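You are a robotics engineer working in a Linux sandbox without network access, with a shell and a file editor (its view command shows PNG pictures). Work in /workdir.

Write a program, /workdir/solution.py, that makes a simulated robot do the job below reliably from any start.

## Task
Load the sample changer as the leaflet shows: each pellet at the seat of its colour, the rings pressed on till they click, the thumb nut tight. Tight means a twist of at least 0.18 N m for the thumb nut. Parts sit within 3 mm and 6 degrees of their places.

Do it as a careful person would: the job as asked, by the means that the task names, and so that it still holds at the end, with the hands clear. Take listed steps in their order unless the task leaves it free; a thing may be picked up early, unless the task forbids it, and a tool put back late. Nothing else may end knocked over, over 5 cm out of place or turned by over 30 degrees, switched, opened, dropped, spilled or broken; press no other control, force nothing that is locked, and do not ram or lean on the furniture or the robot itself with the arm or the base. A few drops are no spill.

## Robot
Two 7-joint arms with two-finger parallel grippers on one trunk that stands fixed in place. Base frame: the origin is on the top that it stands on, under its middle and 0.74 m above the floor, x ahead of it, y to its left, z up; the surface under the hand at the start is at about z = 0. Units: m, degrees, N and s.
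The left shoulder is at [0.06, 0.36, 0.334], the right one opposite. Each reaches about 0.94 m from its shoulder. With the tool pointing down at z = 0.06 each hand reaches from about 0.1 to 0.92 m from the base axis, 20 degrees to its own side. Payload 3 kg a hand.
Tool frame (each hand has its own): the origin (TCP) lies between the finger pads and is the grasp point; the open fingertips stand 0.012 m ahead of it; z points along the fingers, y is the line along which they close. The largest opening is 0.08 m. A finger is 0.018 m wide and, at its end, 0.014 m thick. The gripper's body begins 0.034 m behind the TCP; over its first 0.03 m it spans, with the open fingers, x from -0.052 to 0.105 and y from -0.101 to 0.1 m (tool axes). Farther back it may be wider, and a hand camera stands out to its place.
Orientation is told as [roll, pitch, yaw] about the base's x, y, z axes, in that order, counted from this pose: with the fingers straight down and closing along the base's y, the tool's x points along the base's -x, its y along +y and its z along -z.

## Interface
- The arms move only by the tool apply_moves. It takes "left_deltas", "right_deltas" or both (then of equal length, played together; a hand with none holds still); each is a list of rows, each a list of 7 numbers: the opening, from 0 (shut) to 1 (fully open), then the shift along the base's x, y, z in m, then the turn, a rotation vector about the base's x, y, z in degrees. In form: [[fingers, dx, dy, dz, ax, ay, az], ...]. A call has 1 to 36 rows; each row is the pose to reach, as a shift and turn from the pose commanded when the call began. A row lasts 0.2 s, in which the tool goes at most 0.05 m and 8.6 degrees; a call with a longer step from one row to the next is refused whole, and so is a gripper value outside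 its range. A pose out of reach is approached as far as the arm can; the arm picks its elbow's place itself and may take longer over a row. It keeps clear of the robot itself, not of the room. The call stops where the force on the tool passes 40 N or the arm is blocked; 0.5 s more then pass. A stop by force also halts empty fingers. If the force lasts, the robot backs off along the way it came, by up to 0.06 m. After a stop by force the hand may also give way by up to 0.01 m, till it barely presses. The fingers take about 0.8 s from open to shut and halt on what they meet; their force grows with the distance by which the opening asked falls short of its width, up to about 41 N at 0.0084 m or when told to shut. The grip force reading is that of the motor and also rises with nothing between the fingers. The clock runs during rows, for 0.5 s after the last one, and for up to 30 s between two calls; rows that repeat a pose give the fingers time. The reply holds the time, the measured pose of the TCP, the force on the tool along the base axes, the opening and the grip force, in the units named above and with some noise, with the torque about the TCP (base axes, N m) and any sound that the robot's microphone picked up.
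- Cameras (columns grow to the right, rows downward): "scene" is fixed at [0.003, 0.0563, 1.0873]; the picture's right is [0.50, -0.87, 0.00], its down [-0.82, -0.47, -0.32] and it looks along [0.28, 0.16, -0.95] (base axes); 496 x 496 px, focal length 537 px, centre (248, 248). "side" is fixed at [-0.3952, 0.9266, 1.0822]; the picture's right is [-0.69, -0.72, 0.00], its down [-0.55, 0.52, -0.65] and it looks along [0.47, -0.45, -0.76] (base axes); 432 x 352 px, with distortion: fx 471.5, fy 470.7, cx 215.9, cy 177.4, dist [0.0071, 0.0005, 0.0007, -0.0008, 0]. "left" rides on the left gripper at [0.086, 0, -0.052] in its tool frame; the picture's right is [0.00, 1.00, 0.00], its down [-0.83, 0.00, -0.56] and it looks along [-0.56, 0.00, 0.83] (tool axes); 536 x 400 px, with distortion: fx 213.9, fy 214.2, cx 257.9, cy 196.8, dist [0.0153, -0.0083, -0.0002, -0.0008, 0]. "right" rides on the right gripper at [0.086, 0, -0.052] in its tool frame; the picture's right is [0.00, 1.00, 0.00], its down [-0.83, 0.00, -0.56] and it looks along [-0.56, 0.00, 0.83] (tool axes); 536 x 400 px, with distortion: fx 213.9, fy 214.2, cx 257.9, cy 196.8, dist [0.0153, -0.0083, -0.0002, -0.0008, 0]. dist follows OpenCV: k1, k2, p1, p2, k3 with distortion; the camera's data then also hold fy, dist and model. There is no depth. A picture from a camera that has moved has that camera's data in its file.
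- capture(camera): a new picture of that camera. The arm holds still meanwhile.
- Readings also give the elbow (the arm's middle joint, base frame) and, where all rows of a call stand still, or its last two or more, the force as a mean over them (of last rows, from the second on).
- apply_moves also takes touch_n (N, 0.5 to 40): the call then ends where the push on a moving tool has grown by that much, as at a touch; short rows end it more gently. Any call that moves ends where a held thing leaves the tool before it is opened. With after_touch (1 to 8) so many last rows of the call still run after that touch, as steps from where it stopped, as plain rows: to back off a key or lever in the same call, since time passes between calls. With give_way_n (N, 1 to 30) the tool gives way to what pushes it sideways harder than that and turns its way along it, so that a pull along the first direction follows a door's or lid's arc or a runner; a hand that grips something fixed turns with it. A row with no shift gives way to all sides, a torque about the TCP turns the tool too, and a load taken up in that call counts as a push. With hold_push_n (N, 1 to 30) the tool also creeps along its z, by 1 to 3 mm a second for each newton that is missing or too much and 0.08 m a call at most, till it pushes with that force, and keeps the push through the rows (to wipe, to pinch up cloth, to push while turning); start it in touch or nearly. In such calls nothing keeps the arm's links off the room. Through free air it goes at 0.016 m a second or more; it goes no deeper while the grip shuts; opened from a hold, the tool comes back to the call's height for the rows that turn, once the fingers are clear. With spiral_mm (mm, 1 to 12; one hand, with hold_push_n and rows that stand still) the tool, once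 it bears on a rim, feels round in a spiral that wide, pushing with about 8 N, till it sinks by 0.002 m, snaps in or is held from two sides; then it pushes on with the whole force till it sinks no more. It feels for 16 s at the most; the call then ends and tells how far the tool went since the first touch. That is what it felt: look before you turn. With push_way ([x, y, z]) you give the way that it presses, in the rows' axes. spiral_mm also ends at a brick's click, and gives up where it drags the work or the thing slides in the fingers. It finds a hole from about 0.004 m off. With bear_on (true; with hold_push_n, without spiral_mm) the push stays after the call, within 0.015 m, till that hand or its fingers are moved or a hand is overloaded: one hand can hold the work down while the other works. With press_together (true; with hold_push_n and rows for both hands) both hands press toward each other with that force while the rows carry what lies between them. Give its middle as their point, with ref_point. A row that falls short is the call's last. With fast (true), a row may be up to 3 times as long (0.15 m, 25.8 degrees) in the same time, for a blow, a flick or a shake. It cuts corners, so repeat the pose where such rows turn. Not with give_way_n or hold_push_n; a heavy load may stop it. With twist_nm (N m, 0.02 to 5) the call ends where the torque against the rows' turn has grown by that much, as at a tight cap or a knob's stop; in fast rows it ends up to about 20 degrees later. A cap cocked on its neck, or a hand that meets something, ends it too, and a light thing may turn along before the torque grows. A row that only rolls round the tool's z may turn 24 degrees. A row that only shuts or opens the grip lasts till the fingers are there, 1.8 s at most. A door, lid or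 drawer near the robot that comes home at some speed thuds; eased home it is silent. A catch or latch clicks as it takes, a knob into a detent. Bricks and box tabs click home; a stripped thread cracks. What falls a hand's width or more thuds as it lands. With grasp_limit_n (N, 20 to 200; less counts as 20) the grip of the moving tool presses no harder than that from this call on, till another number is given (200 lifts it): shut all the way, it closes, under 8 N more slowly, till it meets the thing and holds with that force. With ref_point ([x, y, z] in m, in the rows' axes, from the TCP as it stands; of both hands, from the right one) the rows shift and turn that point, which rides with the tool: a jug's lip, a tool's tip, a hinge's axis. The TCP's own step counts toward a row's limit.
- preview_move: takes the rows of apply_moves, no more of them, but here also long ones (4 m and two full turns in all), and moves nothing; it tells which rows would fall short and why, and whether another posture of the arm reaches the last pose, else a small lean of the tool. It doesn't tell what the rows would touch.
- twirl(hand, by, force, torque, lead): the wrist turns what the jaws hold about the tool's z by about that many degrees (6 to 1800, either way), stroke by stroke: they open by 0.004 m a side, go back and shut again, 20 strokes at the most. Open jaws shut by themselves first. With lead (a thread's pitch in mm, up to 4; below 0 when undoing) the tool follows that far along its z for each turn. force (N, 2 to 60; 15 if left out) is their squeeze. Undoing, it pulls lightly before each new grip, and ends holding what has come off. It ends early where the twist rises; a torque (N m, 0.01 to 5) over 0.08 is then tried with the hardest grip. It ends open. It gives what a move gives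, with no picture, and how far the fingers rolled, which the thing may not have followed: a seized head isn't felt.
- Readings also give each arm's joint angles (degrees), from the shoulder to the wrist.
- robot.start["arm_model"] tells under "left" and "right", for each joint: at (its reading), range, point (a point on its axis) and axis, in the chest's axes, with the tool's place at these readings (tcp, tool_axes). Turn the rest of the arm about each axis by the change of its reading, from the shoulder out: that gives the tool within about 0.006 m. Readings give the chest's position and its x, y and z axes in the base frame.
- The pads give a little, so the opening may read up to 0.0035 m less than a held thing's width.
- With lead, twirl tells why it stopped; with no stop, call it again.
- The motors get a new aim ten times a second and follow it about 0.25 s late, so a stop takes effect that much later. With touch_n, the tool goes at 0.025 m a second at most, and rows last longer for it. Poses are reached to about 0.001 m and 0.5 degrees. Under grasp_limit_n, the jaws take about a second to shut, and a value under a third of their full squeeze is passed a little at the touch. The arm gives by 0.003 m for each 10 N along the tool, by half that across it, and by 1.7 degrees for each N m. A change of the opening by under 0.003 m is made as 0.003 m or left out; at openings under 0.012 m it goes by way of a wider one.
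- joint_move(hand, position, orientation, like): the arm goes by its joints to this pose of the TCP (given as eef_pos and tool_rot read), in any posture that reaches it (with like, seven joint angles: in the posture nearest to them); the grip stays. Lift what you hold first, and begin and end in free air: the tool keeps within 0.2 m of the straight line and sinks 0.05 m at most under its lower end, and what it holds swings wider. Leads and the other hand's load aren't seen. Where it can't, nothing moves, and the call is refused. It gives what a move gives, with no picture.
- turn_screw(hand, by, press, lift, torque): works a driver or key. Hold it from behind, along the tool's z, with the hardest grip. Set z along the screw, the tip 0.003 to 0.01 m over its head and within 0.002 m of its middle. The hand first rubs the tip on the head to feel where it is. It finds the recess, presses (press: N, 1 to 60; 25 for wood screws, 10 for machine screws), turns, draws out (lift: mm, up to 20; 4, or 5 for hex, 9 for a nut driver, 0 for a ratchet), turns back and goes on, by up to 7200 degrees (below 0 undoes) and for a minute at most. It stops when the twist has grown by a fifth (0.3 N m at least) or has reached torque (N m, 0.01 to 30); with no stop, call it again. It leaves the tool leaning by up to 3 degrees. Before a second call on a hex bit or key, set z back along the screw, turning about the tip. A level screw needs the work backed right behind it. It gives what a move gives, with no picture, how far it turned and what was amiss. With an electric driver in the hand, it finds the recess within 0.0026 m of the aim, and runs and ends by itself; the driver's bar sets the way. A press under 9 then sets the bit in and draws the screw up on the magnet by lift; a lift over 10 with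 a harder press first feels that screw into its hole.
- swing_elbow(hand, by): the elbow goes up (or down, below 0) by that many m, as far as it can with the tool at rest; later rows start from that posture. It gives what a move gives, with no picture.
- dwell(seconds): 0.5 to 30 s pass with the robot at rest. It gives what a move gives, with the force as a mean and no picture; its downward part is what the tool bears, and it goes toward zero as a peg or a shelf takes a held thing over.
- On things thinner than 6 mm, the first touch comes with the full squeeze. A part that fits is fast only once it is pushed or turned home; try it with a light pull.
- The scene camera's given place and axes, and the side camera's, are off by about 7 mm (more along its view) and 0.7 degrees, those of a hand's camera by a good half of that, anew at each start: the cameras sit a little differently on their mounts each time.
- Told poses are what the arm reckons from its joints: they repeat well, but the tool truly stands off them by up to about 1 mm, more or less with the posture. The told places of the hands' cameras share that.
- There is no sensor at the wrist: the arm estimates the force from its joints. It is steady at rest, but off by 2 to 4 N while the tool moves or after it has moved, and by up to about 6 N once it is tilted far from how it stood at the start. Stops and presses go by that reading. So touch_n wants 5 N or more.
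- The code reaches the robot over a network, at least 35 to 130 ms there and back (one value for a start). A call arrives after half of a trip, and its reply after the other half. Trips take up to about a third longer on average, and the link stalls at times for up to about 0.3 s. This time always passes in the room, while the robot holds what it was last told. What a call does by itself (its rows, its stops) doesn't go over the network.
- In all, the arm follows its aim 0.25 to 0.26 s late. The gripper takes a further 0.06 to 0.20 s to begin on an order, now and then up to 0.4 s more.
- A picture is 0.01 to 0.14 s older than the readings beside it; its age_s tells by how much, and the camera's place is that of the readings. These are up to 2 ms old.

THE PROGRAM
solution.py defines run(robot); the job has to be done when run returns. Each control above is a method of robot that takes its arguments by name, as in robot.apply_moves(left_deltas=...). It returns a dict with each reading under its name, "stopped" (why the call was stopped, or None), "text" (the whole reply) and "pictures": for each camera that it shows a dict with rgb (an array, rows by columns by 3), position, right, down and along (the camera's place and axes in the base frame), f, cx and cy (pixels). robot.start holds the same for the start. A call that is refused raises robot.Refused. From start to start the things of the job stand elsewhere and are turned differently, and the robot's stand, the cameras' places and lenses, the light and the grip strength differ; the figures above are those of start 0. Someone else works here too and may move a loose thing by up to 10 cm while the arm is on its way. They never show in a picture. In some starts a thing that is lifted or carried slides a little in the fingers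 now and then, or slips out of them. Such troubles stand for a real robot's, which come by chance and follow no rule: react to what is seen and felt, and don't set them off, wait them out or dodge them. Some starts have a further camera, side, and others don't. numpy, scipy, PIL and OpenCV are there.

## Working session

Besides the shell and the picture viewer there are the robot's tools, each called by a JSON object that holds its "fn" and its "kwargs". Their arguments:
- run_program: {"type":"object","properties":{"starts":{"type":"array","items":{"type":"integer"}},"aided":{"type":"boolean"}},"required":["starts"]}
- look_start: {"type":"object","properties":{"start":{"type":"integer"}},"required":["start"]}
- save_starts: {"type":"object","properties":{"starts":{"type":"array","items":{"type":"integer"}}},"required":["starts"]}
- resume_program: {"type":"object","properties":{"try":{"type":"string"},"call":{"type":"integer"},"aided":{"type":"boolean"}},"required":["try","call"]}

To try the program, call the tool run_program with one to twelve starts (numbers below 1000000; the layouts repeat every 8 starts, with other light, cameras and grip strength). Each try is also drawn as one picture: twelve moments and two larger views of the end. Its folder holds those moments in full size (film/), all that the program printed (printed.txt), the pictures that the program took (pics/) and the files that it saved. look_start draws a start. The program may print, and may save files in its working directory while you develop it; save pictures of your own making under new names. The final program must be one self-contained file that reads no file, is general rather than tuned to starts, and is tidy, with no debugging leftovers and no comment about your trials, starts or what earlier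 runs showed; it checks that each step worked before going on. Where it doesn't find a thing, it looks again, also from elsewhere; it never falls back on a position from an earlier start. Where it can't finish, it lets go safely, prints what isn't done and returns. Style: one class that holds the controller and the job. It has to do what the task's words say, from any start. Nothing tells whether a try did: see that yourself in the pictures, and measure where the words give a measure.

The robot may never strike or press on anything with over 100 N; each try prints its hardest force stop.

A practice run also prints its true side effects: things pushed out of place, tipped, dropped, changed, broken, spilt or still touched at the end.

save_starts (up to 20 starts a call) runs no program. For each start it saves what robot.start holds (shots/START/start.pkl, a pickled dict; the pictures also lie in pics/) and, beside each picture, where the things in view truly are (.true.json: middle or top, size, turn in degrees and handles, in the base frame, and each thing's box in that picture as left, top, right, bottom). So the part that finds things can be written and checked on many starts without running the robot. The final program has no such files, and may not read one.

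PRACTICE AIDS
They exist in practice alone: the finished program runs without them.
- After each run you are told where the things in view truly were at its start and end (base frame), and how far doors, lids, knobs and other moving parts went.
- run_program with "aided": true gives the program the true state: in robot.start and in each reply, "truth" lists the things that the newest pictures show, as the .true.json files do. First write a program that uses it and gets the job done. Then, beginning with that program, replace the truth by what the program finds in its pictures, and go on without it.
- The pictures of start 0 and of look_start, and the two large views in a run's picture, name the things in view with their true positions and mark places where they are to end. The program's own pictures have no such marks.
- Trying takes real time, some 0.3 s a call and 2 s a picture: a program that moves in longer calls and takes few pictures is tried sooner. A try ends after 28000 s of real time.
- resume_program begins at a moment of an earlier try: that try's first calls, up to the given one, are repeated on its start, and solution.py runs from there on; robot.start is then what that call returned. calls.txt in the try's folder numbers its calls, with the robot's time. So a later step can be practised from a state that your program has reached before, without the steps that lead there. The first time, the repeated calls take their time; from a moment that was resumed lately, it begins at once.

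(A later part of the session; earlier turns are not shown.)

```bash
cd /workdir; cat src/a_head* src/a_const* src/a_init*; cat build.py devtail.py
```

```text
"""Loads the sample changer: cups, pellets, snap rings, spacer, dust cover, thumb nut.

Lengths are in m and angles in radians unless a name or the robot's interface says degrees.
"""
from types import SimpleNamespace as Bag

import cv2
import numpy as np
from scipy.ndimage import maximum_filter
from scipy.optimize import least_squares, linear_sum_assignment
from scipy.spatial.distance import cdist
from scipy.spatial.transform import Rotation

HANDS = ("left", "right")
UP = np.array([0.0, 0.0, 1.0])
TOOL_DOWN = np.diag([-1.0, 1.0, -1.0])

# The right arm stretched straight up, seen from its shoulder; the left arm is its mirror image.
JOINT_AXES = "zyzyzyz"
UPPER_ARM, ELBOW_OFFSET, FOREARM = 0.316, 0.0825, 0.384
JOINT_POINTS = np.array([[0, 0, 0], [0, 0, 0], [0, 0, UPPER_ARM], [ELBOW_OFFSET, 0, UPPER_ARM],
                         [0, 0, 0.7], [0, 0, 0.7], [-0.088, 0, 0.7]])
TOOL_POINT = np.array([-0.088, 0.0, 0.907])
# Balls that enclose the links: link, x, y, z, radius.
ARM_BALLS = np.array([
    [0, 0, 0, -0.16, 0.062], [0, 0, -0.01, -0.105, 0.064], [0, 0, -0.04, -0.05, 0.064],
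    [0, 0, -0.025, 0, 0.06], [0, 0, -0.075, 0, 0.06],
    [1, 0, 0.025, 0, 0.06], [1, 0, 0.075, 0, 0.06], [1, 0, 0.04, 0.05, 0.064],
    [1, 0, 0.01, 0.105, 0.064], [1, 0, 0, 0.16, 0.062],
    [2, 0, 0, 0.215, 0.062], [2, 0.025, 0.015, 0.26, 0.063], [2, 0.055, 0.035, 0.29, 0.06],
    [2, 0.0825, 0.06, 0.316, 0.057], [2, 0.0825, 0, 0.316, 0.062],
    [3, 0.0825, -0.06, 0.316, 0.057], [3, 0.05, -0.035, 0.348, 0.06], [3, 0.015, -0.01, 0.39, 0.063],
    [4, 0, 0, 0.445, 0.062], [4, 0, 0.015, 0.495, 0.06], [4, 0, 0.055, 0.54, 0.047],
    [4, 0, 0.08, 0.59, 0.044], [4, 0, 0.085, 0.64, 0.046], [4, 0, 0.08, 0.7, 0.055],
    [4, 0, 0.035, 0.7, 0.056],
    [5, 0, -0.008, 0.7, 0.056], [5, -0.045, -0.005, 0.695, 0.056], [5, -0.088, 0, 0.655, 0.052],
    [5, -0.088, 0, 0.715, 0.051]])
# Balls that enclose the gripper and its camera, in the tool frame: x, y, z, radius.
HAND_BALLS = np.array(
    [[0, 0, -0.135, 0.05], [0, 0.06, -0.118, 0.038], [0, -0.06, -0.118, 0.038],
     [-0.043, 0, -0.072, 0.02], [-0.043, 0, -0.092, 0.02], [0.055, 0, -0.073, 0.018], [0.09, 0, -0.06, 0.023]]
    + [[0, y, -0.082, 0.036] for y in np.linspace(-0.075, 0.075, 6)]
    + [[0, y, -0.053, 0.022] for y in np.linspace(-0.083, 0.083, 9)])
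ELBOW_BALL, WRIST_BALL = 10, 23
# Balls for one finger, with y counted from its pad: a coarse set to plan with, a close one to mask pictures.
FINGER_BALLS = np.array([[0, 0.007, 0.002, 0.0115], [0, 0.01, -0.012, 0.013], [0, 0.02, -0.027, 0.017]])
FINGER_OUTLINE = np.array(
    [[x, 0.0075, z, 0.009] for x in (-0.004, 0.004) for z in (0.007, -0.002, -0.009)]
    + [[x, y, z, 0.012] for x in (-0.004, 0.004) for y, z in ((0.014, -0.017), (0.022, -0.027), (0.03, -0.036))])
# The stand between the arms with its mast, and the foot of an arm as seen from below its shoulder.
STAND_BALLS = np.array(
    [[0, 0, 0, 0.052], [0, 0, 0.026, 0.053], [0, 0, 0.05, 0.046], [0, 0, 0.075, 0.033], [-0.076, 0, 0.103, 0.03]]
    + [[x, y, 0.095, 0.017] for x in np.linspace(-0.088, 0.064, 9) for y in (-0.013, 0.013)]
    + [[-0.207 * (z - 0.1), 0, z, 0.021] for z in np.arange(0.11, 0.86, 0.02)] + [[-0.13, 0, 0.93, 0.09]])
FOOT_BALLS = np.array([[0, 0, z, max(0.064, 0.075 - 0.11 * z)] for z in np.arange(0, 0.34, 0.033)]
                      + [[x, y, 0.02, 0.066] for x in (-0.05, -0.095) for y in (-0.035, 0.035)]
                      + [[-0.06, 0, 0.06, 0.07]])

TABLE_SIZE = (0.85, 1.36)
TABLE_TINT = 0.33
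LEAFLET_SIZE = (0.42, 0.148, 0.262)
EDGE_FLOOR = 0.2

PLATE_RADIUS, PLATE_TOP, SEAT_TOP, STUD_TOP = 0.09, 0.0303, 0.035, 0.091
SEAT_CIRCLE, SEAT_INNER, SEAT_OUTER = 0.061, 0.0203, 0.0255
HUES = {"red": 3, "yellow": 48, "green": 135, "blue": 215, "purple": 283}
# The parts in the leaflet's order, each as it stands: its size, the height of the grasp point, the heights of
# its foot when in place and where it can first meet a rim, a radius at which its top shows its colour, the height
# of its wall, the least match that counts, and its rims: radius, height, the side that shows (0 all, 1 near, -1 far).
SHAPES = {
    "cup": Bag(radius=0.02, height=0.02, grasp=0.0185, rest=0.0303, entry=SEAT_TOP, face=0.007, wall=0.014,
               least=0.52, rims=[(0.0175, 0.0197, 0), (0.01345, 0.0196, 0), (0.0199, 0.0141, 1), (0.02, 0, 1)]),
    "pellet": Bag(radius=0.013, height=0.012, grasp=0.0175, rest=0.0463, entry=0.0503, face=0.007, wall=0.012,
                  least=0.75, rims=[(0.0127, 0.0116, -1), (0.0127, 0.0003, 1)]),
    "ring": Bag(radius=0.021, height=0.017, grasp=0.016, rest=0.0435, entry=0.0503, face=0.0158, wall=0.017,
                least=0.66, rims=[(0.02095, 0.0169, 0), (0.0104, 0.0169, 0), (0.021, 0.0006, 1)]),
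    "spacer": Bag(radius=0.011, height=0.034, grasp=0.032, rest=0.0303, entry=STUD_TOP, face=0.008, wall=0.034,
                  least=0.6, rims=[(0.0109, 0.034, 0), (0.00425, 0.0334, 0), (0.011, 0.0008, 1)]),
    "cover": Bag(radius=0.0158, height=0.018, grasp=0.018, rest=0.0643, entry=STUD_TOP, face=0.0105, wall=0.018,
                 least=0.6, rims=[(0.01575, 0.018, 0), (0.0045, 0.018, 0), (0.0158, 0.004, 1)]),
    "nut": Bag(radius=0.015, height=0.019, grasp=0.016, rest=0.0823, entry=STUD_TOP, face=0.007, wall=0.016,
               least=0.7, rims=[(0.0129, 0.019, 0), (0.0147, 0.0005, 1)])}
SEATS, STUD = range(5), 5
COVER_RADIUS, CARD_TOP = 0.088, 0.006

# The least room that an arm leaves to the wall, the leaflet, the other arm and the rest of the robot.
WALL_MARGIN, LEAFLET_MARGIN, ARM_MARGIN, BODY_MARGIN = 0.04, 0.015, 0.02, 0.007
FULL_OPENING, PICK_RISE, TOUCH_FORCE = 0.08, 0.055, 8
SNAP_FORCE, THREAD_PITCH = 32, 0.00125
# The twist for the nut keeps below what the pads can pass on with the grip that they have.
LEAST_TWIST, MOST_TWIST, TWIST_PER_SQUEEZE = 0.22, 0.3, 0.0088
JOINT_WEIGHTS = np.array([1, 1, 0.8, 0.8, 0.5, 0.5, 0.25])


class SampleChangerJob:
    """Controller and job."""

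    def __init__(self, robot):
        self.robot = robot
        self.gains = {}
        self.table = self.leaflet = self.changer = None
        self.cells = self.unseen = self.bare = None
        self.random = np.random.default_rng(0)
        self.parts = []
        self.sites = [[] for _ in range(6)]
        self.tight = False
        self.clicks = 0
        start = robot.start
        self.arms = {}
        for name in HANDS:
            model = start["arm_model"][name]
            limits = np.radians(model["range"])
            shoulder = np.array(model["point"][0]) + start["chest position"]
            self.arms[name] = Bag(name=name, mirror=np.array([1, -1 if name == "left" else 1, 1.0]),
                                  shoulder=shoulder, low=limits[:, 0], high=limits[:, 1],
                                  foot=FOOT_BALLS + [shoulder[0], shoulder[1], 0, 0],
                                  calibration=np.zeros(6), calibrated=False, held=None, fingers=1.0,
                                  stations=None, lens=None, shunned=np.zeros((0, 7)))
        self.read(start)
        for arm in self.arms.values():
            picture = start["pictures"][arm.name]
            arm.mount_pos = arm.rot.T @ (np.array(picture["position"]) - arm.pos)
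            arm.mount_rot = arm.rot.T @ self.camera_axes(picture)

    def read(self, reply):
        """Takes over the readings of a reply."""
        for name, arm in self.arms.items():
            if name + "_eef_pos" in reply:
                arm.pos = np.array(reply[name + "_eef_pos"], float)
                arm.rot = Rotation.from_euler("xyz", reply[name + "_tool_rot"], degrees=True).as_matrix() @ TOOL_DOWN
                arm.q = np.radians(reply[name + "_joint angles"])
                arm.width = reply[name + "_gripper_width"]
                arm.squeeze = reply[name + "_grasp_force"]
        self.clicks += "snap" in str(reply.get("heard"))
        return reply
import sys,os
ORDER=['a_head','a_const','a_init','b_kin','c_view','d_find','e_plan','f_move','g_job']
def source(): return ''.join(open(f'/workdir/src/{n}.py').read() for n in ORDER if os.path.exists(f'/workdir/src/{n}.py'))
if __name__=='__main__':
    s=source()
    if sys.argv[1:2]==['dev']:
        s+='\nRESUME=%r\n'%(os.path.abspath(sys.argv[2]) if len(sys.argv)>2 else None)+open('/workdir/devtail.py').read()
        for f in sys.argv[3:]: s+=open(f).read()
    compile(s,'solution.py','exec')
    open('/workdir/solution.py','w').write(s)


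# ======== development harness ========
import pickle as _pk, time as _tm, traceback as _tb, os as _os
np.set_printoptions(suppress=True, linewidth=250, precision=4)
_LOG = [None]
def _w(*a):
    if _LOG[0]: print(*a, file=_LOG[0], flush=True)
def _f(x, d=0):
    if isinstance(x, Bag):
        if hasattr(x, 'shoulder'): return x.name
        if hasattr(x, 'image'): return 'view%s' % getattr(x, 'n', '')
        if hasattr(x, 'top'): return 'ways(%d,%s)' % (len(x.cost), np.round(x.cost.min(initial=99), 1))
        return '{' + ' '.join('%s=%s' % (k, _f(v)) for k, v in vars(x).items()) + '}'
    if isinstance(x, np.ndarray): return str(np.round(x, 4)).replace('\n', '') if x.size < 11 else 'arr%s' % (x.shape,)
    if isinstance(x, (list, tuple)): return '(' + ', '.join(_f(v) for v in x[:7]) + ')'
    if isinstance(x, (float, np.floating)): return '%.4g' % x
    return str(x)[:200]
class _Rec:
    def __init__(s, robot):
        s.r = robot; s.start = robot.start; s.Refused = robot.Refused; s.n = 0; s.pics = 0
        s.f = open('rec.pkl', 'wb') if type(robot).__name__ != 'Replay' else None
        s.dump('start', {}, robot.start)
    def dump(s, name, kw, o):
        if s.f is None: return
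        if isinstance(o, dict):
            o = dict(o); o['pictures'] = {k: dict(p, rgb=cv2.imencode('.png', p['rgb'])[1]) for k, p in o.get('pictures', {}).items()}
        _pk.dump((name, kw, o), s.f); s.f.flush()
    def __getattr__(s, name):
        def call(**kw):
            s.n += 1; t = _tm.time()
            try: o = getattr(s.r, name)(**kw)
            except s.Refused as e:
                s.dump(name, kw, str(e)); _w('   #%d %s REFUSED %s' % (s.n, name, e)); raise
            s.dump(name, kw, o)
            h = kw.get('hand') or ('left' if 'left_deltas' in kw else 'right' if 'right_deltas' in kw else None)
            if h:
                rows = kw.get(h + '_deltas')
                a = ('n%d g%.2f d%s' % (len(rows), rows[-1][0], np.round(np.array(rows[-1][1:4]) * 1e3, 1)) if rows else
                     'dq%s' % np.round(np.array(o[h + '_joint angles']) - kw['like']).astype(int) if 'like' in kw else '')
                opt = {k: v for k, v in kw.items() if k not in ('hand', h + '_deltas', 'like', 'position', 'orientation')}
                ex = {k: v for k, v in o.items() if not k.startswith(('left_', 'right_', 'chest')) and k not in ('text', 'time', 'pictures', 'stopped', 'truth') and 'allow' not in k}
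                _w('   #%d t%.0f r%.1f %s %s %s %s -> %s %s F%s w%.4f %s %s' % (s.n, o['time'], _tm.time() - t, name[:5], h[0], a, opt or '',
                   np.round(np.array(o[h + '_eef_pos']) * 1e3, 1), np.array(o[h + '_tool_rot']), np.array(o[h + '_ft_force']), o[h + '_gripper_width'], 'STOP ' + str(o['stopped']) if o['stopped'] else '', ex or ''))
            return o
        return call
def _wrap(name, enter=False):
    fn = getattr(SampleChangerJob, name, None)
    if fn is None: return
    def g(self, *a, **k):
        t = _tm.process_time()
        if enter: _w('>', name, _f(a))
        try: r = fn(self, *a, **k)
        except RuntimeError as e:
            _w('!', name, e); raise
        if name == 'look': r.n = self.robot.n; return r
        if name == 'take_stock':
            _w(' =', name, _f(a), a[0].name, {k: sum(p.kind == k for p in self.parts) for k in SHAPES}); return r
        if name == 'survey':
            _w(' = table', _f(self.table), 'leaflet', _f(self.leaflet), 'changer', _f(self.changer))
            for p in self.parts: _w('     ', _f(p))
        if name == 'calibrate': _w('     cal', _f(a[0].calibration))
        if name == 'route' and r is not None: return r
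        if not enter or r is not None: _w(' =', name, '' if enter else _f(a[:2]), '->', _f(r) if name != 'route' else r and len(r), 'cpu%.1f' % (_tm.process_time() - t))
        return r
    setattr(SampleChangerJob, name, g)
for _n in 'survey take place set_aside calibrate_hand tighten press_ring search_changer make_way look_elsewhere'.split(): _wrap(_n, True)
for _n in 'look take_stock choose fit_part fit_changer measure_grip calibrate route inspect'.split(): _wrap(_n)
_choose = SampleChangerJob.choose
def _saving(self, *a):
    if self.robot.f is not None:
        _pk.dump({k: v for k, v in vars(self).items() if k != 'robot'}, open('state%d.pkl' % self.robot.n, 'wb'))
        _w('state', self.robot.n)
    return _choose(self, *a)
SampleChangerJob.choose = _saving
_spot = SampleChangerJob.spot_changer
def _quiet(self, *a, **k):
    f, _LOG[0] = _LOG[0], None
    try: return _spot(self, *a, **k)
    finally: _LOG[0] = f
SampleChangerJob.spot_changer = _quiet
def run(robot):
    _LOG[0] = open('log.txt', 'w'); t = _tm.time()
    rec = _Rec(robot)
    try:
        if RESUME:
            job = SampleChangerJob.__new__(SampleChangerJob); vars(job).update(_pk.load(open(RESUME, 'rb'))); job.robot = rec
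            job.survey = lambda: None
        else:
            job = SampleChangerJob(rec)
        job.run()
    except BaseException:
        _w(_tb.format_exc()); print(_tb.format_exc()[-600:])
    print('calls', rec.n, 'real %.0f cpu %.0f' % (_tm.time() - t, _tm.process_time()))
```

```bash
cd /workdir; cat src/f_move.py
```

```text
    # ---------------------------------------------------------------- moving

    def move(self, arm, pos=None, rot=None, step=0.03, **options):
        """Takes the tool along a straight line, in rows of about a step at the most; gives the reply."""
        shift = np.zeros(3) if pos is None else pos - arm.pos
        turn = np.zeros(3) if rot is None else Rotation.from_matrix(rot @ arm.rot.T).as_rotvec(degrees=True)
        count = min(int(max(np.linalg.norm(shift) / step, np.linalg.norm(turn) / 6)) + 1, 36)
        rows = np.c_[np.full(count, arm.fingers), np.outer(np.arange(1, count + 1) / count, np.r_[shift, turn])]
        reply = self.read(self.robot.apply_moves(**{arm.name + "_deltas": rows.tolist()}, **options))
        self.check_hold(arm)
        return reply

    def reach(self, arm, pos, rot=None, within=0.002, **options):
        """Moves the tool to a place and makes up for what it falls short; tells whether it is there."""
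        for _ in range(3):
            stopped = self.move(arm, pos, rot, **options)["stopped"]
            if stopped or np.linalg.norm(arm.pos - pos) < within:
                break
        return np.linalg.norm(arm.pos - pos) < max(within, 0.002)

    def set_fingers(self, arm, width):
        arm.fingers = min(width / FULL_OPENING, 1.0)
        self.move(arm)

    def check_hold(self, arm):
        """Raises if the part has left the fingers, and marks where to look for it."""
        if arm.held and arm.width < 2 * SHAPES[arm.held.kind].radius - 0.008:
            kind, arm.held = arm.held.kind, None
            self.suspect(arm.pos)
            raise RuntimeError(f"the {kind} slipped out of the fingers")

    def travel(self, arm, goals, costs):
        """Brings an arm by joint moves to one of some postures, a cheap one if it can; tells whether it got there."""
        picked = []
        costs = costs + 0.5 * self.distances(goals, arm.q[None])[:, 0]
        for i in np.argsort(costs):
            if len(picked) < 16 and (self.distances(goals[i:i + 1], goals[picked]) > 0.25).all():
                picked.append(i)
        goals, costs = goals[picked], 2 * costs[picked] - self.distances(goals[picked], arm.q[None])[:, 0]
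        for _ in range(3 if picked else 0):
            good = costs < costs[0] + 3
            path = (self.route(arm, goals[good], costs[good], 0.35 if arm.held else 0.7, 14)
                    or self.route(arm, goals, costs, 1.0, 50))
            if path is None:
                return False
            legs = []
            for first, second in zip([arm.q] + path, path):
                count = 1 + int((abs(second - first) / np.r_[[0.7] * 6, 2.2]).max())
                legs += list(np.linspace(first, second, count + 1)[1:])
            if all(self.swing(arm, q) for q in legs):
                return True
            costs = costs + 4 * (self.distances(goals, path[-1][None])[:, 0] < 0.3)
            goals, costs = goals[np.argsort(costs)], np.sort(costs)
        return False

    def swing(self, arm, q):
        """One joint move; tells whether it ended in the posture asked for."""
        pos, rot = self.tool_pose(arm, q[None])
        angles = Rotation.from_matrix(rot[0] @ TOOL_DOWN).as_euler("xyz", degrees=True)
        try:
            reply = self.read(self.robot.joint_move(hand=arm.name, position=pos[0].tolist(),
                                                    orientation=angles.tolist(), like=np.degrees(q).tolist()))
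        except self.robot.Refused:
            return False
        self.check_hold(arm)
        return not reply["stopped"] and abs(arm.q - q).max() < 0.2 and np.linalg.norm(arm.pos - pos[0]) < 0.012

    def free_stations(self, arm, lowest):
        q = self.stations(arm)
        q = q[self.tool_pose(arm, q)[0][:, 2] > lowest]
        spare, gap = self.gaps(arm, q, FULL_OPENING, arm.held)
        return q[(spare > 0.025) & (gap > 0.03) & (self.distances(q, arm.shunned) > 0.3).all(1)]

    def make_way(self, arm, needed):
        """Sends the other arm to wait high up, away from the changer and from some postures that this one needs."""
        idle = self.other(arm)
        q = np.vstack([idle.q, self.free_stations(idle, 0.26)])
        centres, radii = self.balls(idle, q)
        busy = np.linspace(arm.shoulder, np.r_[self.changer.pose[:2], 0.15], 5)
        busy = np.vstack([busy, busy + 0.3 * UP, np.linspace(arm.shoulder, [0, 0, 0.3], 3)])
        room = self.ball_gap(centres[:, ELBOW_BALL:], radii[ELBOW_BALL:], busy, 0)
        own, sizes = self.body(arm, needed, FULL_OPENING, arm.held)
        spare = self.ball_gap(centres, self.padded(radii), own.reshape(-1, 3), np.tile(sizes, len(needed)))
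        costs = 25 * (0.3 - room).clip(0) + 200 * (0.04 - spare).clip(0) + 0.5 * self.strain(idle, q)
        if costs[0] > costs.min() + 1.5 or spare[0] < min(0.015, spare.max() - 0.005):
            self.travel(idle, q[1:], costs[1:])

    def go(self, arm, ways):
        """Brings an arm to the upper end of one of the best of some approaches."""
        idle = self.other(arm)
        costs = ways.cost + 0.5 * self.distances(ways.top, arm.q[None])[:, 0]
        for attempt in range(3 if len(costs) else 0):
            best = costs.argmin()
            ends = np.array([ways.top[best], ways.bottom[best]])
            sweep = np.vstack([np.linspace(arm.q, ends[0], 6), ends[1]])
            if attempt or self.arm_gap(idle, *self.body(arm, sweep, FULL_OPENING, arm.held)).min() < 0.04:
                self.make_way(arm, ends)
            clear = np.minimum(*(self.arm_gap(idle, *self.body(arm, q, arm.width, arm.held))
                                 for q in (ways.top, ways.bottom))) > 0
            if self.travel(arm, ways.top[clear], ways.cost[clear]):
                return
            costs += 5 * (self.distances(ways.top, ends[:1])[:, 0] < 0.6)
        arm.shunned = np.vstack([arm.shunned, ways.top])
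        raise RuntimeError(f"the {arm.name} arm finds no free way")

    # ---------------------------------------------------------------- looking

    def look(self, camera):
        if camera in HANDS:
            self.read(self.robot.dwell(seconds=0.5))
            self.check_hold(self.arms[camera])
        return self.make_view(camera, self.robot.capture(camera=camera)["pictures"][camera])

    def suspect(self, place):
        """Marks the table round a place as worth a new look."""
        apart = np.linalg.norm(self.cells[:, :2] - place[:2], axis=1)
        self.unseen = 0.1 * self.unseen + np.exp(-(apart / 0.11) ** 2) + 0.02 * np.exp(-apart / 0.3)

    def prospect(self, arm, q):
        """The chances that the hand's camera would have in a posture."""
        pos, rot = self.tool_pose(arm, q[None])
        view = Bag(**vars(arm.lens), tool_pos=pos[0], tool_rot=rot[0])
        self.pose_camera(view, arm.calibration)
        posts = [[0, 0, 0.04, 0.9]] + [[*each.shoulder[:2], 0.08, 0.42] for each in self.arms.values()]
        return self.chances(view) * ~self.screened(view.pos, self.cells, posts)

    def look_elsewhere(self, lowest=0.15):
        """Takes a hand's camera to where it shows the most of what is unseen; gives the view."""
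        options = []
        for arm in self.arms.values():
            q = self.free_stations(arm, lowest)[:250]
            gains = np.array([self.prospect(arm, each) @ self.unseen for each in q])
            away = self.distances(q, arm.q[None])[:, 0]
            gains *= self.random.uniform(0.85, 1, len(q)) * (away > 0.2) / (1 + 0.15 * away)
            options += [(gains[i], arm, q[i]) for i in np.argsort(-gains)[:3]]
        for _, arm, q in sorted(options, key=lambda option: -option[0]):
            if self.travel(arm, q[None], np.zeros(1)):
                self.unseen *= 1 - 0.4 * self.prospect(arm, q)
                return self.look(arm.name)
            arm.shunned = np.vstack([arm.shunned, q])
        raise RuntimeError("no camera can be brought to a new place")

    def survey(self):
        """Finds the wall, the leaflet, the changer and the loose parts."""
        pictures = self.robot.start["pictures"]
        views = [self.make_view(name, picture) for name, picture in pictures.items()]
        self.find_wall(views)
        for view in views:
            if view.name in HANDS:
                arm = self.arms[view.name]
                arm.lens = Bag(name=view.name, focal=view.focal, centre=view.centre, dist=view.dist,
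                               clear=np.ones_like(view.clear))
                self.reach(arm, np.r_[arm.pos[:2], max(arm.pos[2], 0.34)], within=0.01)
        sightings = []
        for count in range(18):
            views.append(self.look_elsewhere(0.33))
            self.unseen *= 1 - self.chances(views[-1])
            sightings.append(self.spot_changer(views[-1]))
            if count % 3 == 2:
                views += [self.look(name) for name in pictures if name not in HANDS]
                sightings.append(self.spot_changer(views[-1]))
            if count >= 5 and any(sightings):
                self.find_leaflet(views)
                if self.leaflet is not None:
                    break
        else:
            raise RuntimeError("the leaflet or the changer isn't to be seen")
        self.changer = max(filter(None, sightings), key=lambda seen: seen.support)
        self.find_wall(views)
        for view in sorted(views, key=lambda view: view.name in HANDS):
            self.take_stock(view)
        for arm in self.arms.values():
            self.calibrate_hand(arm)
        for _ in range(3):
            if all(sum(part.kind == kind for part in self.parts) >= len(self.sites_of(kind)) for kind in SHAPES):
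                break
            self.take_stock(self.look_elsewhere())

    def over_changer(self, arm):
        """Postures from which the hand's camera shows the whole changer, as approaches without a way down."""
        offsets = np.vstack([np.zeros(3), self.circle(0.04, 0, 5)[0], self.circle(0.08, 0.02, 7)[0]])
        centre = np.r_[self.changer.pose[:2], 0]
        spots = np.vstack([centre + offsets + z * UP for z in (0.145, 0.19)])
        q = np.vstack([self.rolled(arm, self.postures(arm, spot, TOOL_DOWN, 0.6), 25) for spot in spots])
        ways = self.descents(arm, q, np.zeros(3), FULL_OPENING, arm.held)
        pos, rot = self.tool_pose(arm, ways.top)
        ahead, aside = np.einsum("nj,njk->kn", centre - pos, rot)[:2] * [[-1], [1]]
        ways.cost += (np.hypot(ahead + 0.015, 0.7 * aside) / 0.05) ** 2
        ways.cost += 5 * (self.gaps(arm, ways.top, FULL_OPENING, arm.held, working=True)[1] < 0.025)
        return ways

    def calibrate_hand(self, arm):
        """Looks at the changer from four sides to learn how the camera sits on this hand."""
        views, given = [], arm.calibration
        for _ in range(12):
            ways = self.over_changer(arm)
            pos, rot = self.tool_pose(arm, ways.top)
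            for view in views:
                ways.cost += 4 * np.exp(3 * (rot[:, :, 0] @ view.tool_rot[:, 0] - 1))
                ways.cost += 1.5 * np.exp(-(np.linalg.norm(pos - view.tool_pos, axis=1) / 0.04) ** 2)
            self.go(arm, ways)
            before, view = self.changer.pose, self.look(arm.name)
            if not self.follow_changer(view):
                self.search_changer(arm)
                continue
            view.seats = self.image_of_changer(view, self.changer.pose, self.seat_centres() + SEAT_TOP * UP)
            moved = np.linalg.norm(self.changer.pose[:2] - before[:2]) > 0.03
            views = [view] if moved else views[-3:] + [view]
            if len(views) == 4:
                pose = self.calibrate(arm, views, self.changer.pose)
                checks = [self.fit_changer(view, pose) for view in views]
                if all(support > 0.5 and np.linalg.norm(fit[:2] - pose[:2]) < 0.001 for fit, support in checks):
                    self.changer.pose, arm.calibrated = pose, True
                    return self.take_stock(view)
                arm.calibration = given
        raise RuntimeError(f"the {arm.name} hand's camera doesn't show the changer well")

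    def follow_changer(self, view, within=0.15):
        """Measures the changer anew; tells whether the view shows it."""
        pose, support = self.fit_changer(view, np.r_[self.changer.pose[:3], 0])
        if support < 0.55 or not self.arms[view.name].calibrated:
            seen = self.spot_changer(view, self.changer.pose, within)
            if seen is not None and seen.support > support - 0.1:
                seen.pose[2] += seen.colours.index(self.changer.colours[0]) * 2 * np.pi / 5
                pose, support = self.fit_changer(view, seen.pose)
        if support > 0.4:
            self.changer.pose = pose
        return support > 0.4

    def search_changer(self, arm):
        """Looks for the changer from elsewhere, when it doesn't show from where this arm is."""
        arm.shunned = np.vstack([arm.shunned, arm.q])
        self.suspect(self.changer.pose)
        for _ in range(8):
            view = self.look_elsewhere(0.25)
            if self.follow_changer(view, 0.4):
                return
            self.unseen *= 1 - self.chances(view)
        raise RuntimeError("the changer isn't to be seen")
```

```bash
cd /workdir; cat src/g_job.py
```

```text
    # ---------------------------------------------------------------- taking parts

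    @staticmethod
    def sites_of(kind):
        return list(SEATS) if kind in ("cup", "pellet", "ring") else [STUD]

    def belongs(self, part, site):
        return part.kind != "pellet" or part.colour == self.changer.colours[site]

    def place_of(self, kind, site):
        """Where the middle of a part's foot is to be."""
        pose = self.changer.pose
        return np.r_[(pose if site == STUD else self.seat_centres(pose)[site])[:2], SHAPES[kind].rest]

    def grip_for(self, kind, lean=0.0):
        return np.r_[self.turn("y", lean) @ [0, 0, -SHAPES[kind].grasp - 0.002 * (lean != 0)], lean]

    def ways_to_take(self, arm, part, lean=0.0):
        held = Bag(kind=part.kind, grip=self.grip_for(part.kind, lean))
        return self.approaches(arm, part.foot, held.grip, 2 * SHAPES[part.kind].radius + 0.014, PICK_RISE, held, part,
                               slant=True)

    def ways_to_place(self, arm, held, site, loaded=True):
        """The approaches to a site; for the nut, those are cheap that leave the hand room to turn."""
        shape = SHAPES[held.kind]
        rise = max(shape.entry + 0.03 - shape.rest, 0.045)
        ways = self.approaches(arm, self.place_of(held.kind, site), held.grip, 2 * shape.radius + 0.008, rise, held)
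        if held.kind == "nut":
            rolls = (cdist(ways.top[:, :6], ways.top[:, :6]) < 1e-6).sum(1) / len(self.rolled(arm, arm.q[None]))
            ways.cost += 12 * (1 - rolls) + 4 * loaded * (1 - self.winding(arm, ways.top) / 3.2).clip(0)
        return ways

    def ways_on_to(self, arm, part, lean, site):
        """The ways to take a part, with the cost of going on from each to its site."""
        ways = self.ways_to_take(arm, part, lean)
        later = self.ways_to_place(arm, Bag(kind=part.kind, grip=self.grip_for(part.kind, lean)), site)
        ways.cost += (self.distances(ways.top, later.top) + later.cost).min(1, initial=12)
        return ways

    def wanted_parts(self, kind, sites):
        """The known parts for these sites; searches the table while there is none."""
        for count in range(14):
            parts = [part for part in self.parts if part.kind == kind and any(self.belongs(part, s) for s in sites)]
            if parts:
                return parts
            if count == 7:
                self.unseen[:] = 1
            self.take_stock(self.look_elsewhere())
        raise RuntimeError(f"no {kind} is to be seen")

    def choose(self, kind, sites):
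        """The arm, the part, the lean of the hand and the site that suit best for the next move."""
        def least(ways):
            return ways.cost.min(initial=np.inf)

        def placing(arm, lean, site):
            if kind == "nut" and lean:
                return 8.0
            return min(least(self.ways_to_place(arm, Bag(kind=kind, grip=self.grip_for(kind, lean)), site)), 8.0)

        parts, arms = self.wanted_parts(kind, sites), list(self.arms.values())
        take = np.array([[min(least(self.ways_to_take(arm, part)), 30) + 0.8 * (arm.pos[2] > 0.24)
                          + 30 * max(0.1 - part.score, 0) for part in parts] for arm in arms])
        place = np.array([[placing(arm, 0.0, site) for site in sites] for arm in arms])
        fits = np.array([[self.belongs(part, site) for site in sites] for part in parts])
        costs = take[:, :, None] + place[:, None] + 100 * ~fits
        i, j = min(zip(*linear_sum_assignment(costs.min(0))), key=lambda pair: costs.min(0)[pair])
        k = costs[:, i, j].argmin()
        best = (costs[k, i, j], arms[k], 0.0)
        for degrees in (-15, 15, -30, 30, -45) if take[k, i] > 3.5 else ():
            lean, handicap = np.radians(degrees), 1 + abs(degrees) / 20
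            for arm in arms:
                cost = handicap + least(self.ways_to_take(arm, parts[i], lean)) if handicap + 1 < best[0] else np.inf
                if cost < best[0]:
                    best = min(best, (cost + placing(arm, lean, sites[j]), arm, lean), key=lambda option: option[0])
        if best[0] >= 30:
            raise RuntimeError(f"no hand can get at the {kind}")
        return best[1], parts[i], best[2], sites[j]

    def tool_for(self, arm, grip, foot):
        """The pose of the tool, facing as it does now, in which a gripped part stands upright at a place."""
        rot = self.attitude(np.arctan2(-arm.rot[0, 1], arm.rot[1, 1]), -grip[3])
        return foot - rot @ TOOL_DOWN @ grip[:3], rot

    def lose_track(self, part):
        self.parts = [known for known in self.parts if known is not part]
        self.suspect(part.foot)

    def take(self, arm, part, lean, site):
        """Picks a part up; raises if it isn't where it was seen, or isn't caught."""
        kind, shape, grip = part.kind, SHAPES[part.kind], self.grip_for(part.kind, lean)
        opening = 2 * shape.radius + 0.014
        for _ in range(3):
            planned = part.foot.copy()
            self.set_fingers(arm, opening)
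            self.go(arm, self.ways_on_to(arm, part, lean, site))
            above = self.look(arm.name)
            self.take_stock(above)
            found = part.kind == kind and self.belongs(part, site) and self.match_part(above, kind, part.foot)
            if not found or found.score < 0:
                if part.kind == kind and self.belongs(part, site):
                    self.lose_track(part)
                raise RuntimeError(f"the {kind} isn't where it was seen")
            part.foot, _ = self.fit_part([above], kind, found.foot)
            if np.linalg.norm(part.foot - planned) < 0.008:
                break
        pos, rot = self.tool_for(arm, grip, part.foot)
        top, start = pos - PICK_RISE * rot[:, 2], arm.q
        if not self.come_down(arm, pos, rot):
            arm.shunned = np.vstack([arm.shunned, start])
            self.reach(arm, top)
            raise RuntimeError(f"the fingers didn't get round the {kind}")
        between = self.look(arm.name)
        foot, support = self.fit_part([between], kind, part.foot)
        if support < 0.3:
            self.reach(arm, top)
            raise RuntimeError(f"the {kind} isn't between the fingers")
        self.set_fingers(arm, 0)
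        if abs(arm.width - 2 * shape.radius + 0.001) > 0.004:
            self.set_fingers(arm, opening)
            self.reach(arm, top)
            raise RuntimeError(f"the {kind} wasn't caught")
        grip[:3] = (foot - arm.pos) @ arm.rot @ TOOL_DOWN * [1, 0, 1]
        self.parts = [known for known in self.parts if known is not part]
        arm.held = Bag(kind=kind, colour=part.colour, grip=grip, site=site, tries=0)
        self.reach(arm, top, within=0.005, step=0.015)

    # ---------------------------------------------------------------- putting parts in place

    def sight_grip(self, arm, view):
        grip, support = self.measure_grip(view, arm.held)
        if support > 0.35:
            arm.held.grip = grip
        return support > 0.35

    def let_go(self, arm, rise):
        """Opens the fingers a little and draws them straight up."""
        held, arm.held = arm.held, None
        self.set_fingers(arm, 2 * SHAPES[held.kind].radius + 0.008)
        self.reach(arm, arm.pos + rise * UP, within=0.004, step=0.015)

    def set_aside(self, arm):
        """Stands the held part on a free spot, where a hand that reaches its site can take it from above."""
        held, shape = arm.held, SHAPES[arm.held.kind]
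        upright = Bag(kind=held.kind, grip=self.grip_for(held.kind))
        takers = [each for each in self.arms.values() if len(self.ways_to_place(each, upright, held.site).cost)]
        size = COVER_RADIUS if held.kind == "cover" else shape.radius
        columns, spots = self.columns(), self.cells * [1, 1, 0]
        room = np.minimum((cdist(spots[:, :2], columns[:, :2]) - columns[:, 2]).min(1) - 0.02,
                          cdist(spots, spots[~self.bare]).min(1, initial=1)) - size
        spots = spots[(room > 0.025) & self.on_table(spots, size + 0.06)]
        handy = sum(abs(np.linalg.norm((spots - each.shoulder)[:, :2], axis=1) - 0.42) for each in [arm] + takers)
        for spot in spots[np.argsort(handy + 0.4 * np.linalg.norm(spots - arm.pos, axis=1))][:120:3]:
            part = Bag(kind=held.kind, colour=held.colour, foot=spot, score=0.2, missed=0, error=0.003)
            ways = self.approaches(arm, spot, held.grip, 2 * shape.radius + 0.008, PICK_RISE, held)
            if ways.cost.min(initial=9) < 4 and (not takers or any(
                    self.ways_to_take(each, part).cost.min(initial=9) < 2.5 for each in takers)):
                break
        else:
            raise RuntimeError(f"there is no free spot for the {held.kind}")
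        self.go(arm, ways)
        view = self.look(arm.name)
        self.sight_grip(arm, view)
        self.take_stock(view)
        if any(np.linalg.norm((known.foot - spot)[:2]) < size + 0.04 for known in self.parts):
            raise RuntimeError("the free spot is taken")
        pos, rot = self.tool_for(arm, held.grip, spot)
        self.reach(arm, pos + 0.012 * UP, rot, touch_n=TOUCH_FORCE)
        self.move(arm, pos - 0.005 * UP, step=0.0015, touch_n=TOUCH_FORCE)
        self.let_go(arm, PICK_RISE)
        self.parts.append(part)

    def line_up(self, arm, site):
        """Brings the held part over its site and measures both; tells whether this arm can put it there."""
        held = arm.held
        for _ in range(4):
            ways = self.ways_to_place(arm, held, site)
            if not len(ways.cost) or (held.kind == "nut" and abs(held.grip[3]) > 0.05):
                return False
            planned, lean = self.place_of(held.kind, site), held.grip[3]
            self.go(arm, ways)
            view = self.look(arm.name)
            if not self.sight_grip(arm, view):
                return False
            if not self.follow_changer(view):
                self.search_changer(arm)
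            elif np.linalg.norm(self.place_of(held.kind, site) - planned) < 0.005 and abs(held.grip[3] - lean) < 0.06:
                return True
        raise RuntimeError("the changer isn't where it was seen")

    def lower(self, arm, pos, depth):
        """Lowers the held part till the tool is within depth of a place; feels for the way in if it stops short."""
        for _ in range(3):
            if arm.pos[2] > pos[2] + 0.018:
                if not self.move(arm, arm.pos - 0.011 * UP, step=0.0012, touch_n=TOUCH_FORCE)["stopped"]:
                    self.move(arm, np.r_[arm.pos[:2], pos[2] + 0.004], step=0.004, touch_n=TOUCH_FORCE)
            if arm.pos[2] < pos[2] + 0.018:
                self.move(arm, np.r_[arm.pos[:2], pos[2] - 0.004], step=0.0012, touch_n=TOUCH_FORCE)
            if arm.pos[2] < pos[2] + depth:
                return True
            self.move(arm, hold_push_n=10, spiral_mm=3, push_way=[0, 0, -1])
            if arm.pos[2] < pos[2] + depth:
                return True
        return False

    def come_down(self, arm, pos, rot):
        """Brings the tool down to a place by touch, and makes up on the last stretch for its drift to the side."""
        short = pos + (0.012 * UP if arm.held else -0.028 * rot[:, 2])
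        if not self.reach(arm, short, rot, within=0.003, touch_n=TOUCH_FORCE):
            return False
        stopped = self.move(arm, pos + 0.3 * (arm.pos - short), step=0.003, touch_n=TOUCH_FORCE)["stopped"]
        return np.linalg.norm(arm.pos - pos) < (0.002 if stopped else 0.003)

    def place(self, arm):
        """Puts the held part in its place, or aside for another grip."""
        held, shape = arm.held, SHAPES[arm.held.kind]
        held.tries += 1
        if held.tries > 3 or not self.line_up(arm, held.site):
            return self.set_aside(arm)
        pos, rot = self.tool_for(arm, held.grip, self.place_of(held.kind, held.site))
        top, start, clicks = arm.pos.copy(), arm.q, self.clicks
        entry = pos + (shape.entry - shape.rest) * UP
        if not self.come_down(arm, entry + 0.003 * UP, rot):
            arm.shunned = np.vstack([arm.shunned, start])
            self.reach(arm, top)
            raise RuntimeError(f"the {held.kind} didn't get down to its place")
        if held.kind == "nut":
            home = self.start_thread(arm, entry)
        else:
            home = self.lower(arm, pos, 0.0045 if held.kind == "ring" else 0.002)
        if not home and self.clicks == clicks:
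            self.reach(arm, np.r_[arm.pos[:2], top[2]], step=0.01)
            raise RuntimeError(f"the {held.kind} didn't go home")
        if held.kind == "ring" and self.clicks == clicks:
            self.push(arm)
        self.let_go(arm, top[2] - arm.pos[2])
        self.sites[held.site].append(held.kind)
        self.inspect(arm, held.kind, held.site)
        if held.kind == "ring" and self.clicks == clicks:
            self.press_ring(arm, held.site)

    def push(self, arm):
        """Presses down with the force that a ring needs to click, and eases off again."""
        self.move(arm, arm.pos - 0.02 * UP, step=0.0015, touch_n=SNAP_FORCE)
        self.move(arm, arm.pos + 0.002 * UP)

    def press_ring(self, arm, site):
        """Presses a ring that lies on its cup home with the fingertips."""
        shape, clicks = SHAPES["ring"], self.clicks
        grip = np.array([0, 0, -shape.height - 0.012, 0])
        for _ in range(3):
            place = self.place_of("ring", site)
            ways = {each.name: self.approaches(each, place + 0.008 * UP, grip, 0.022, 0.04)
                    for each in (arm, self.other(arm))}
            arm = self.arms[min(ways, key=lambda name: ways[name].cost.min(initial=np.inf))]
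            self.set_fingers(arm, 0.022)
            self.go(arm, ways[arm.name])
            top = arm.pos.copy()
            self.follow_changer(self.look(arm.name))
            pos, rot = self.tool_for(arm, grip, self.place_of("ring", site))
            self.come_down(arm, pos + 0.007 * UP, rot)
            self.push(arm)
            self.reach(arm, top, step=0.015)
            if self.clicks > clicks or self.inspect(arm, "ring", site)[2] < place[2] + 0.001:
                return
        self.sites[site].remove("ring")
        raise RuntimeError("a ring doesn't click")

    def start_thread(self, arm, entry):
        """Sets the nut on the stud and gives it a first turn under a light push; tells whether it took."""
        self.move(arm, np.r_[arm.pos[:2], entry[2] - 0.006], step=0.001, touch_n=6)
        if abs(arm.pos[2] - entry[2] + 0.001) > 0.0025:
            return False
        axis = arm.rot @ TOOL_DOWN @ arm.held.grip[:3] * [1, 1, 0]
        turn = self.turn("z", -min(self.winding(arm, arm.q[None])[0] - 0.15, 3.0))
        self.move(arm, rot=turn @ arm.rot, hold_push_n=5, ref_point=axis.tolist())
        return True

    @staticmethod
    def winding(arm, q):
        """How far the last joint can still turn the tool clockwise, seen from above."""
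        return q[:, 6] - arm.low[6] if arm.name == "left" else arm.high[6] - q[:, 6]

    def tighten(self):
        """Runs the nut down till it resists twice in a row while it sits on the cover's hub."""
        shape, grip = SHAPES["nut"], self.grip_for("nut")
        opening, twist, resisted = 2 * shape.radius + 0.012, LEAST_TWIST, 0
        ways = {name: self.ways_to_place(arm, Bag(kind="nut", grip=grip), STUD, loaded=False)
                for name, arm in self.arms.items()}
        arm = min(self.arms.values(), key=lambda arm: ways[arm.name].cost.min(initial=np.inf) + 8 * arm.pos[2])
        self.set_fingers(arm, opening)
        self.go(arm, ways[arm.name])
        top = arm.pos.copy()
        foot = self.inspect(arm, "nut", STUD)
        pos, rot = self.tool_for(arm, grip, np.r_[self.changer.pose[:2], foot[2]])
        if self.come_down(arm, pos, rot):
            self.set_fingers(arm, 0)
            twist = np.clip(TWIST_PER_SQUEEZE * arm.squeeze, LEAST_TWIST, MOST_TWIST)
            turns = (foot[2] - shape.rest) / THREAD_PITCH
            while turns > -2.5 and resisted < 2:
                by = 30 if resisted else 360 if turns > 1.5 else 120
                reply = self.read(self.robot.twirl(hand=arm.name, by=by, force=15, torque=float(twist),
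                                                   lead=THREAD_PITCH * 1000))
                arm.fingers = arm.width / FULL_OPENING
                resisted = resisted + 1 if "twist" in str(reply["stopped"]) else 0
                turns -= max(reply.get("fingers rolled", by), 20) / 360
                pos[2] = shape.rest + shape.grasp + max(turns, 0) * THREAD_PITCH
                if np.linalg.norm(arm.pos - pos) > 0.0015:
                    self.move(arm, pos, self.tool_for(arm, grip, foot)[1], touch_n=TOUCH_FORCE)
        self.set_fingers(arm, opening)
        self.reach(arm, np.r_[arm.pos[:2], top[2]], step=0.015)
        self.tight = resisted == 2 and self.inspect(arm, "nut", STUD)[2] < shape.rest + 0.002
        if not self.tight:
            raise RuntimeError("the nut isn't tight yet")

    def inspect(self, arm, kind, site):
        """Where the foot of a part that was put in place shows; raises if no view shows it there."""
        for attempt in range(3):
            if attempt:
                ways = self.over_changer(arm)
                ways.cost += 5 * (self.tool_pose(arm, ways.top)[1][:, :, 0] @ arm.rot[:, 0] > 0)
                self.go(arm, ways)
            view = self.look(arm.name)
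            self.follow_changer(view)
            place = self.place_of(kind, site)
            rises = np.arange(0, 0.0101 if kind == "nut" else 0.0041, 0.002)
            foot, support = max((self.fit_part([view], kind, place + rise * UP, (0.0005, 0.0005, 0.002))
                                 for rise in rises), key=lambda fit: fit[1])
            right = kind != "pellet" or self.colour_of(view, kind, foot) == self.changer.colours[site]
            if support > 0.35 and right and np.linalg.norm((foot - place)[:2]) < 0.0025:
                return foot
        self.sites[site].remove(kind)
        self.suspect(place)
        raise RuntimeError(f"the {kind} doesn't show in its place")

    # ---------------------------------------------------------------- the job

    def open_sites(self, kind):
        return [site for site in self.sites_of(kind) if kind not in self.sites[site]]

    def persist(self, action, done, tries):
        """Repeats an action till something is done, whatever sets it back, but only so often."""
        for _ in range(tries):
            if not done():
                try:
                    action()
                except (RuntimeError, self.robot.Refused) as setback:
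                    print(f"Setback: {setback}.")
        if not done():
            raise RuntimeError("too many setbacks")

    def advance(self, kind):
        """Takes the next move in a step of the leaflet."""
        if not self.open_sites(kind):
            return self.tighten()
        if not any(arm.held for arm in self.arms.values()):
            self.take(*self.choose(kind, self.open_sites(kind)))
        self.place(next(arm for arm in self.arms.values() if arm.held))

    def withdraw(self):
        """Puts down what a hand still holds and takes the hands well clear of the table."""
        for arm in self.arms.values():
            try:
                if arm.held:
                    self.set_aside(arm)
                if arm.pos[2] < 0.24 and self.changer is not None:
                    q = self.free_stations(arm, 0.26)
                    self.travel(arm, q, self.strain(arm, q))
            except (RuntimeError, self.robot.Refused) as setback:
                print(f"Setback: {setback}.")

    def run(self):
        try:
            self.survey()
            for kind in SHAPES:
                self.persist(lambda: self.advance(kind), lambda: self.tight if kind == "nut" else not self.open_sites(kind),
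                             10 + 3 * len(self.sites_of(kind)))
            print("The sample changer is loaded and the thumb nut is tight.")
        except (RuntimeError, self.robot.Refused) as reason:
            missing = [f"{len(self.open_sites(kind))} x {kind}" for kind in SHAPES if self.open_sites(kind)]
            print(f"Giving up: {reason}. Not done: {', '.join(missing + ['tightening the nut'])}.")
        self.withdraw()


def run(robot):
    SampleChangerJob(robot).run()
```

{"fn": "run_program", "kwargs": {"starts": [4,5]}}

```text
start 4: the program ran to its end; ended at 802 s after 563 calls; force stops 0; side effects: none; picture: runs/014_start4/film.png
truly, at the start (base frame, m): sample changer middle [0.348, 0.238, 0.046], turned -139.0 degrees; sample cup middle [0.324, 0.447, 0.01], turned -103.0 degrees; blue pellet middle [0.55, 0.386, 0.012], turned -129.0 degrees; sample cup middle [0.435, 0.411, 0.01], turned -136.0 degrees; red pellet middle [0.652, 0.523, 0.012], turned -129.0 degrees; sample cup middle [0.418, 0.55, 0.01], turned -113.0 degrees; green pellet middle [0.508, 0.346, 0.012], turned -129.0 degrees; sample cup middle [0.5, 0.589, 0.01], turned -120.0 degrees; yellow pellet middle [0.622, 0.474, 0.012], turned -129.0 degrees; sample cup middle [0.604, 0.604, 0.01], turned -123.0 degrees; purple pellet middle [0.58, 0.435, 0.012], turned -129.0 degrees; white spacer middle [0.264, 0.087, 0.017], turned -128.0 degrees; dust cover middle [0.18, -0.031, 0.009], turned -138.0 degrees; snap ring middle [0.134, 0.221, 0.008], turned 154.0 degrees; snap ring middle [0.228, 0.156, 0.008], turned 127.0 degrees; snap ring middle [0.042, 0.201, 0.008], turned 149.0 degrees
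truly, at the end (base frame, m): sample changer middle [0.348, 0.238, 0.046], turned -139.0 degrees; sample cup middle [0.407, 0.224, 0.04], turned 41.0 degrees; blue pellet middle [0.308, 0.284, 0.052], turned 5.0 degrees; sample cup middle [0.292, 0.215, 0.04], turned -30.0 degrees; red pellet middle [0.291, 0.215, 0.052], turned -22.0 degrees; sample cup middle [0.308, 0.284, 0.04], turned -1.0 degrees; green pellet middle [0.353, 0.177, 0.052], turned -164.0 degrees; sample cup middle [0.353, 0.177, 0.04], turned 137.0 degrees; yellow pellet middle [0.407, 0.224, 0.052], turned -147.0 degrees; sample cup middle [0.379, 0.29, 0.04], turned 149.0 degrees; purple pellet middle [0.379, 0.29, 0.052], turned -74.0 degrees; white spacer middle [0.348, 0.238, 0.047], turned -129.0 degrees; dust cover middle [0.348, 0.239, 0.073], turned -143.0 degrees; snap ring middle [0.407, 0.224, 0.052], turned 62.0 degrees; snap ring middle [0.292, 0.215, 0.052], turned 124.0 degrees; snap ring middle [0.308, 0.284, 0.052], turned 153.0 degrees
Setback: the nut isn't where it was seen.
Setback: the left arm finds no free way.
Setback: the left arm finds no free way.
Setback: the left arm finds no free way.
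Setback: the left arm finds no free way.
Setback: the left arm finds no free way.
Setback: the left arm finds no free way.
Setback: the left arm finds no free way.
Setback: the left arm finds no free way.
Setback: the left arm finds no free way.
Setback: the left arm finds no free way.
Setback: the left arm finds no free way.
Giving up: too many setbacks. Not done: tightening the nut.
calls 563 real 758 cpu 60

start 5: the program ran to its end; ended at 841 s after 585 calls; force stops 0; side effects: none; picture: runs/014_start5/film.png
truly, at the start (base frame, m): sample changer middle [0.335, -0.251, 0.046], turned -47.0 degrees; sample cup middle [0.149, -0.243, 0.01], turned -61.0 degrees; blue pellet middle [0.206, 0.034, 0.012], turned -27.0 degrees; sample cup middle [0.099, -0.168, 0.01], turned -22.0 degrees; red pellet middle [0.05, 0.105, 0.012], turned -27.0 degrees; sample cup middle [0.088, -0.058, 0.01], turned -13.0 degrees; green pellet middle [0.254, 0.001, 0.012], turned -27.0 degrees; sample cup middle [-0.014, -0.136, 0.01], turned -18.0 degrees; yellow pellet middle [0.105, 0.086, 0.012], turned -27.0 degrees; sample cup middle [-0.072, -0.08, 0.01], turned -75.0 degrees; purple pellet middle [0.152, 0.053, 0.012], turned -27.0 degrees; white spacer middle [0.524, -0.278, 0.017], turned -67.0 degrees; dust cover middle [0.61, -0.383, 0.009], turned -43.0 degrees; snap ring middle [0.463, -0.342, 0.008], turned -148.0 degrees; snap ring middle [0.323, -0.455, 0.008], turned -109.0 degrees; snap ring middle [0.426, -0.489, 0.008], turned -123.0 degrees
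truly, at the end (base frame, m): sample changer middle [0.335, -0.251, 0.046], turned -47.0 degrees; sample cup middle [0.29, -0.292, 0.04], turned -31.0 degrees; blue pellet middle [0.29, -0.292, 0.052], turned -32.0 degrees; sample cup middle [0.361, -0.306, 0.04], turned 35.0 degrees; red pellet middle [0.361, -0.305, 0.052], turned 174.0 degrees; sample cup middle [0.347, -0.19, 0.04], turned 58.0 degrees; green pellet middle [0.396, -0.244, 0.052], turned -38.0 degrees; sample cup middle [0.282, -0.22, 0.04], turned 43.0 degrees; yellow pellet middle [0.348, -0.19, 0.052], turned -17.0 degrees; sample cup middle [0.396, -0.243, 0.04], turned 145.0 degrees; purple pellet middle [0.283, -0.22, 0.052], turned -47.0 degrees; white spacer middle [0.335, -0.251, 0.047], turned -79.0 degrees; dust cover middle [0.336, -0.25, 0.073], turned -65.0 degrees; snap ring middle [0.361, -0.306, 0.052], turned -113.0 degrees; snap ring middle [0.29, -0.292, 0.052], turned -90.0 degrees; snap ring middle [0.396, -0.243, 0.052], turned 86.0 degrees
Setback: the left arm finds no free way.
Setback: the cup isn't where it was seen.
Setback: the cup isn't where it was seen.
Setback: the cup isn't between the fingers.
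Setback: the left arm finds no free way.
Setback: the left arm finds no free way.
Setback: the left arm finds no free way.
Setback: the left arm finds no free way.
Setback: the left arm finds no free way.
Setback: the left arm finds no free way.
Setback: the left arm finds no free way.
Setback: the left arm finds no free way.
Setback: the left arm finds no free way.
Setback: the left arm finds no free way.
Setback: the left arm finds no free way.
Setback: the left arm finds no free way.
Giving up: too many setbacks. Not done: tightening the nut.
calls 585 real 762 cpu 68
```

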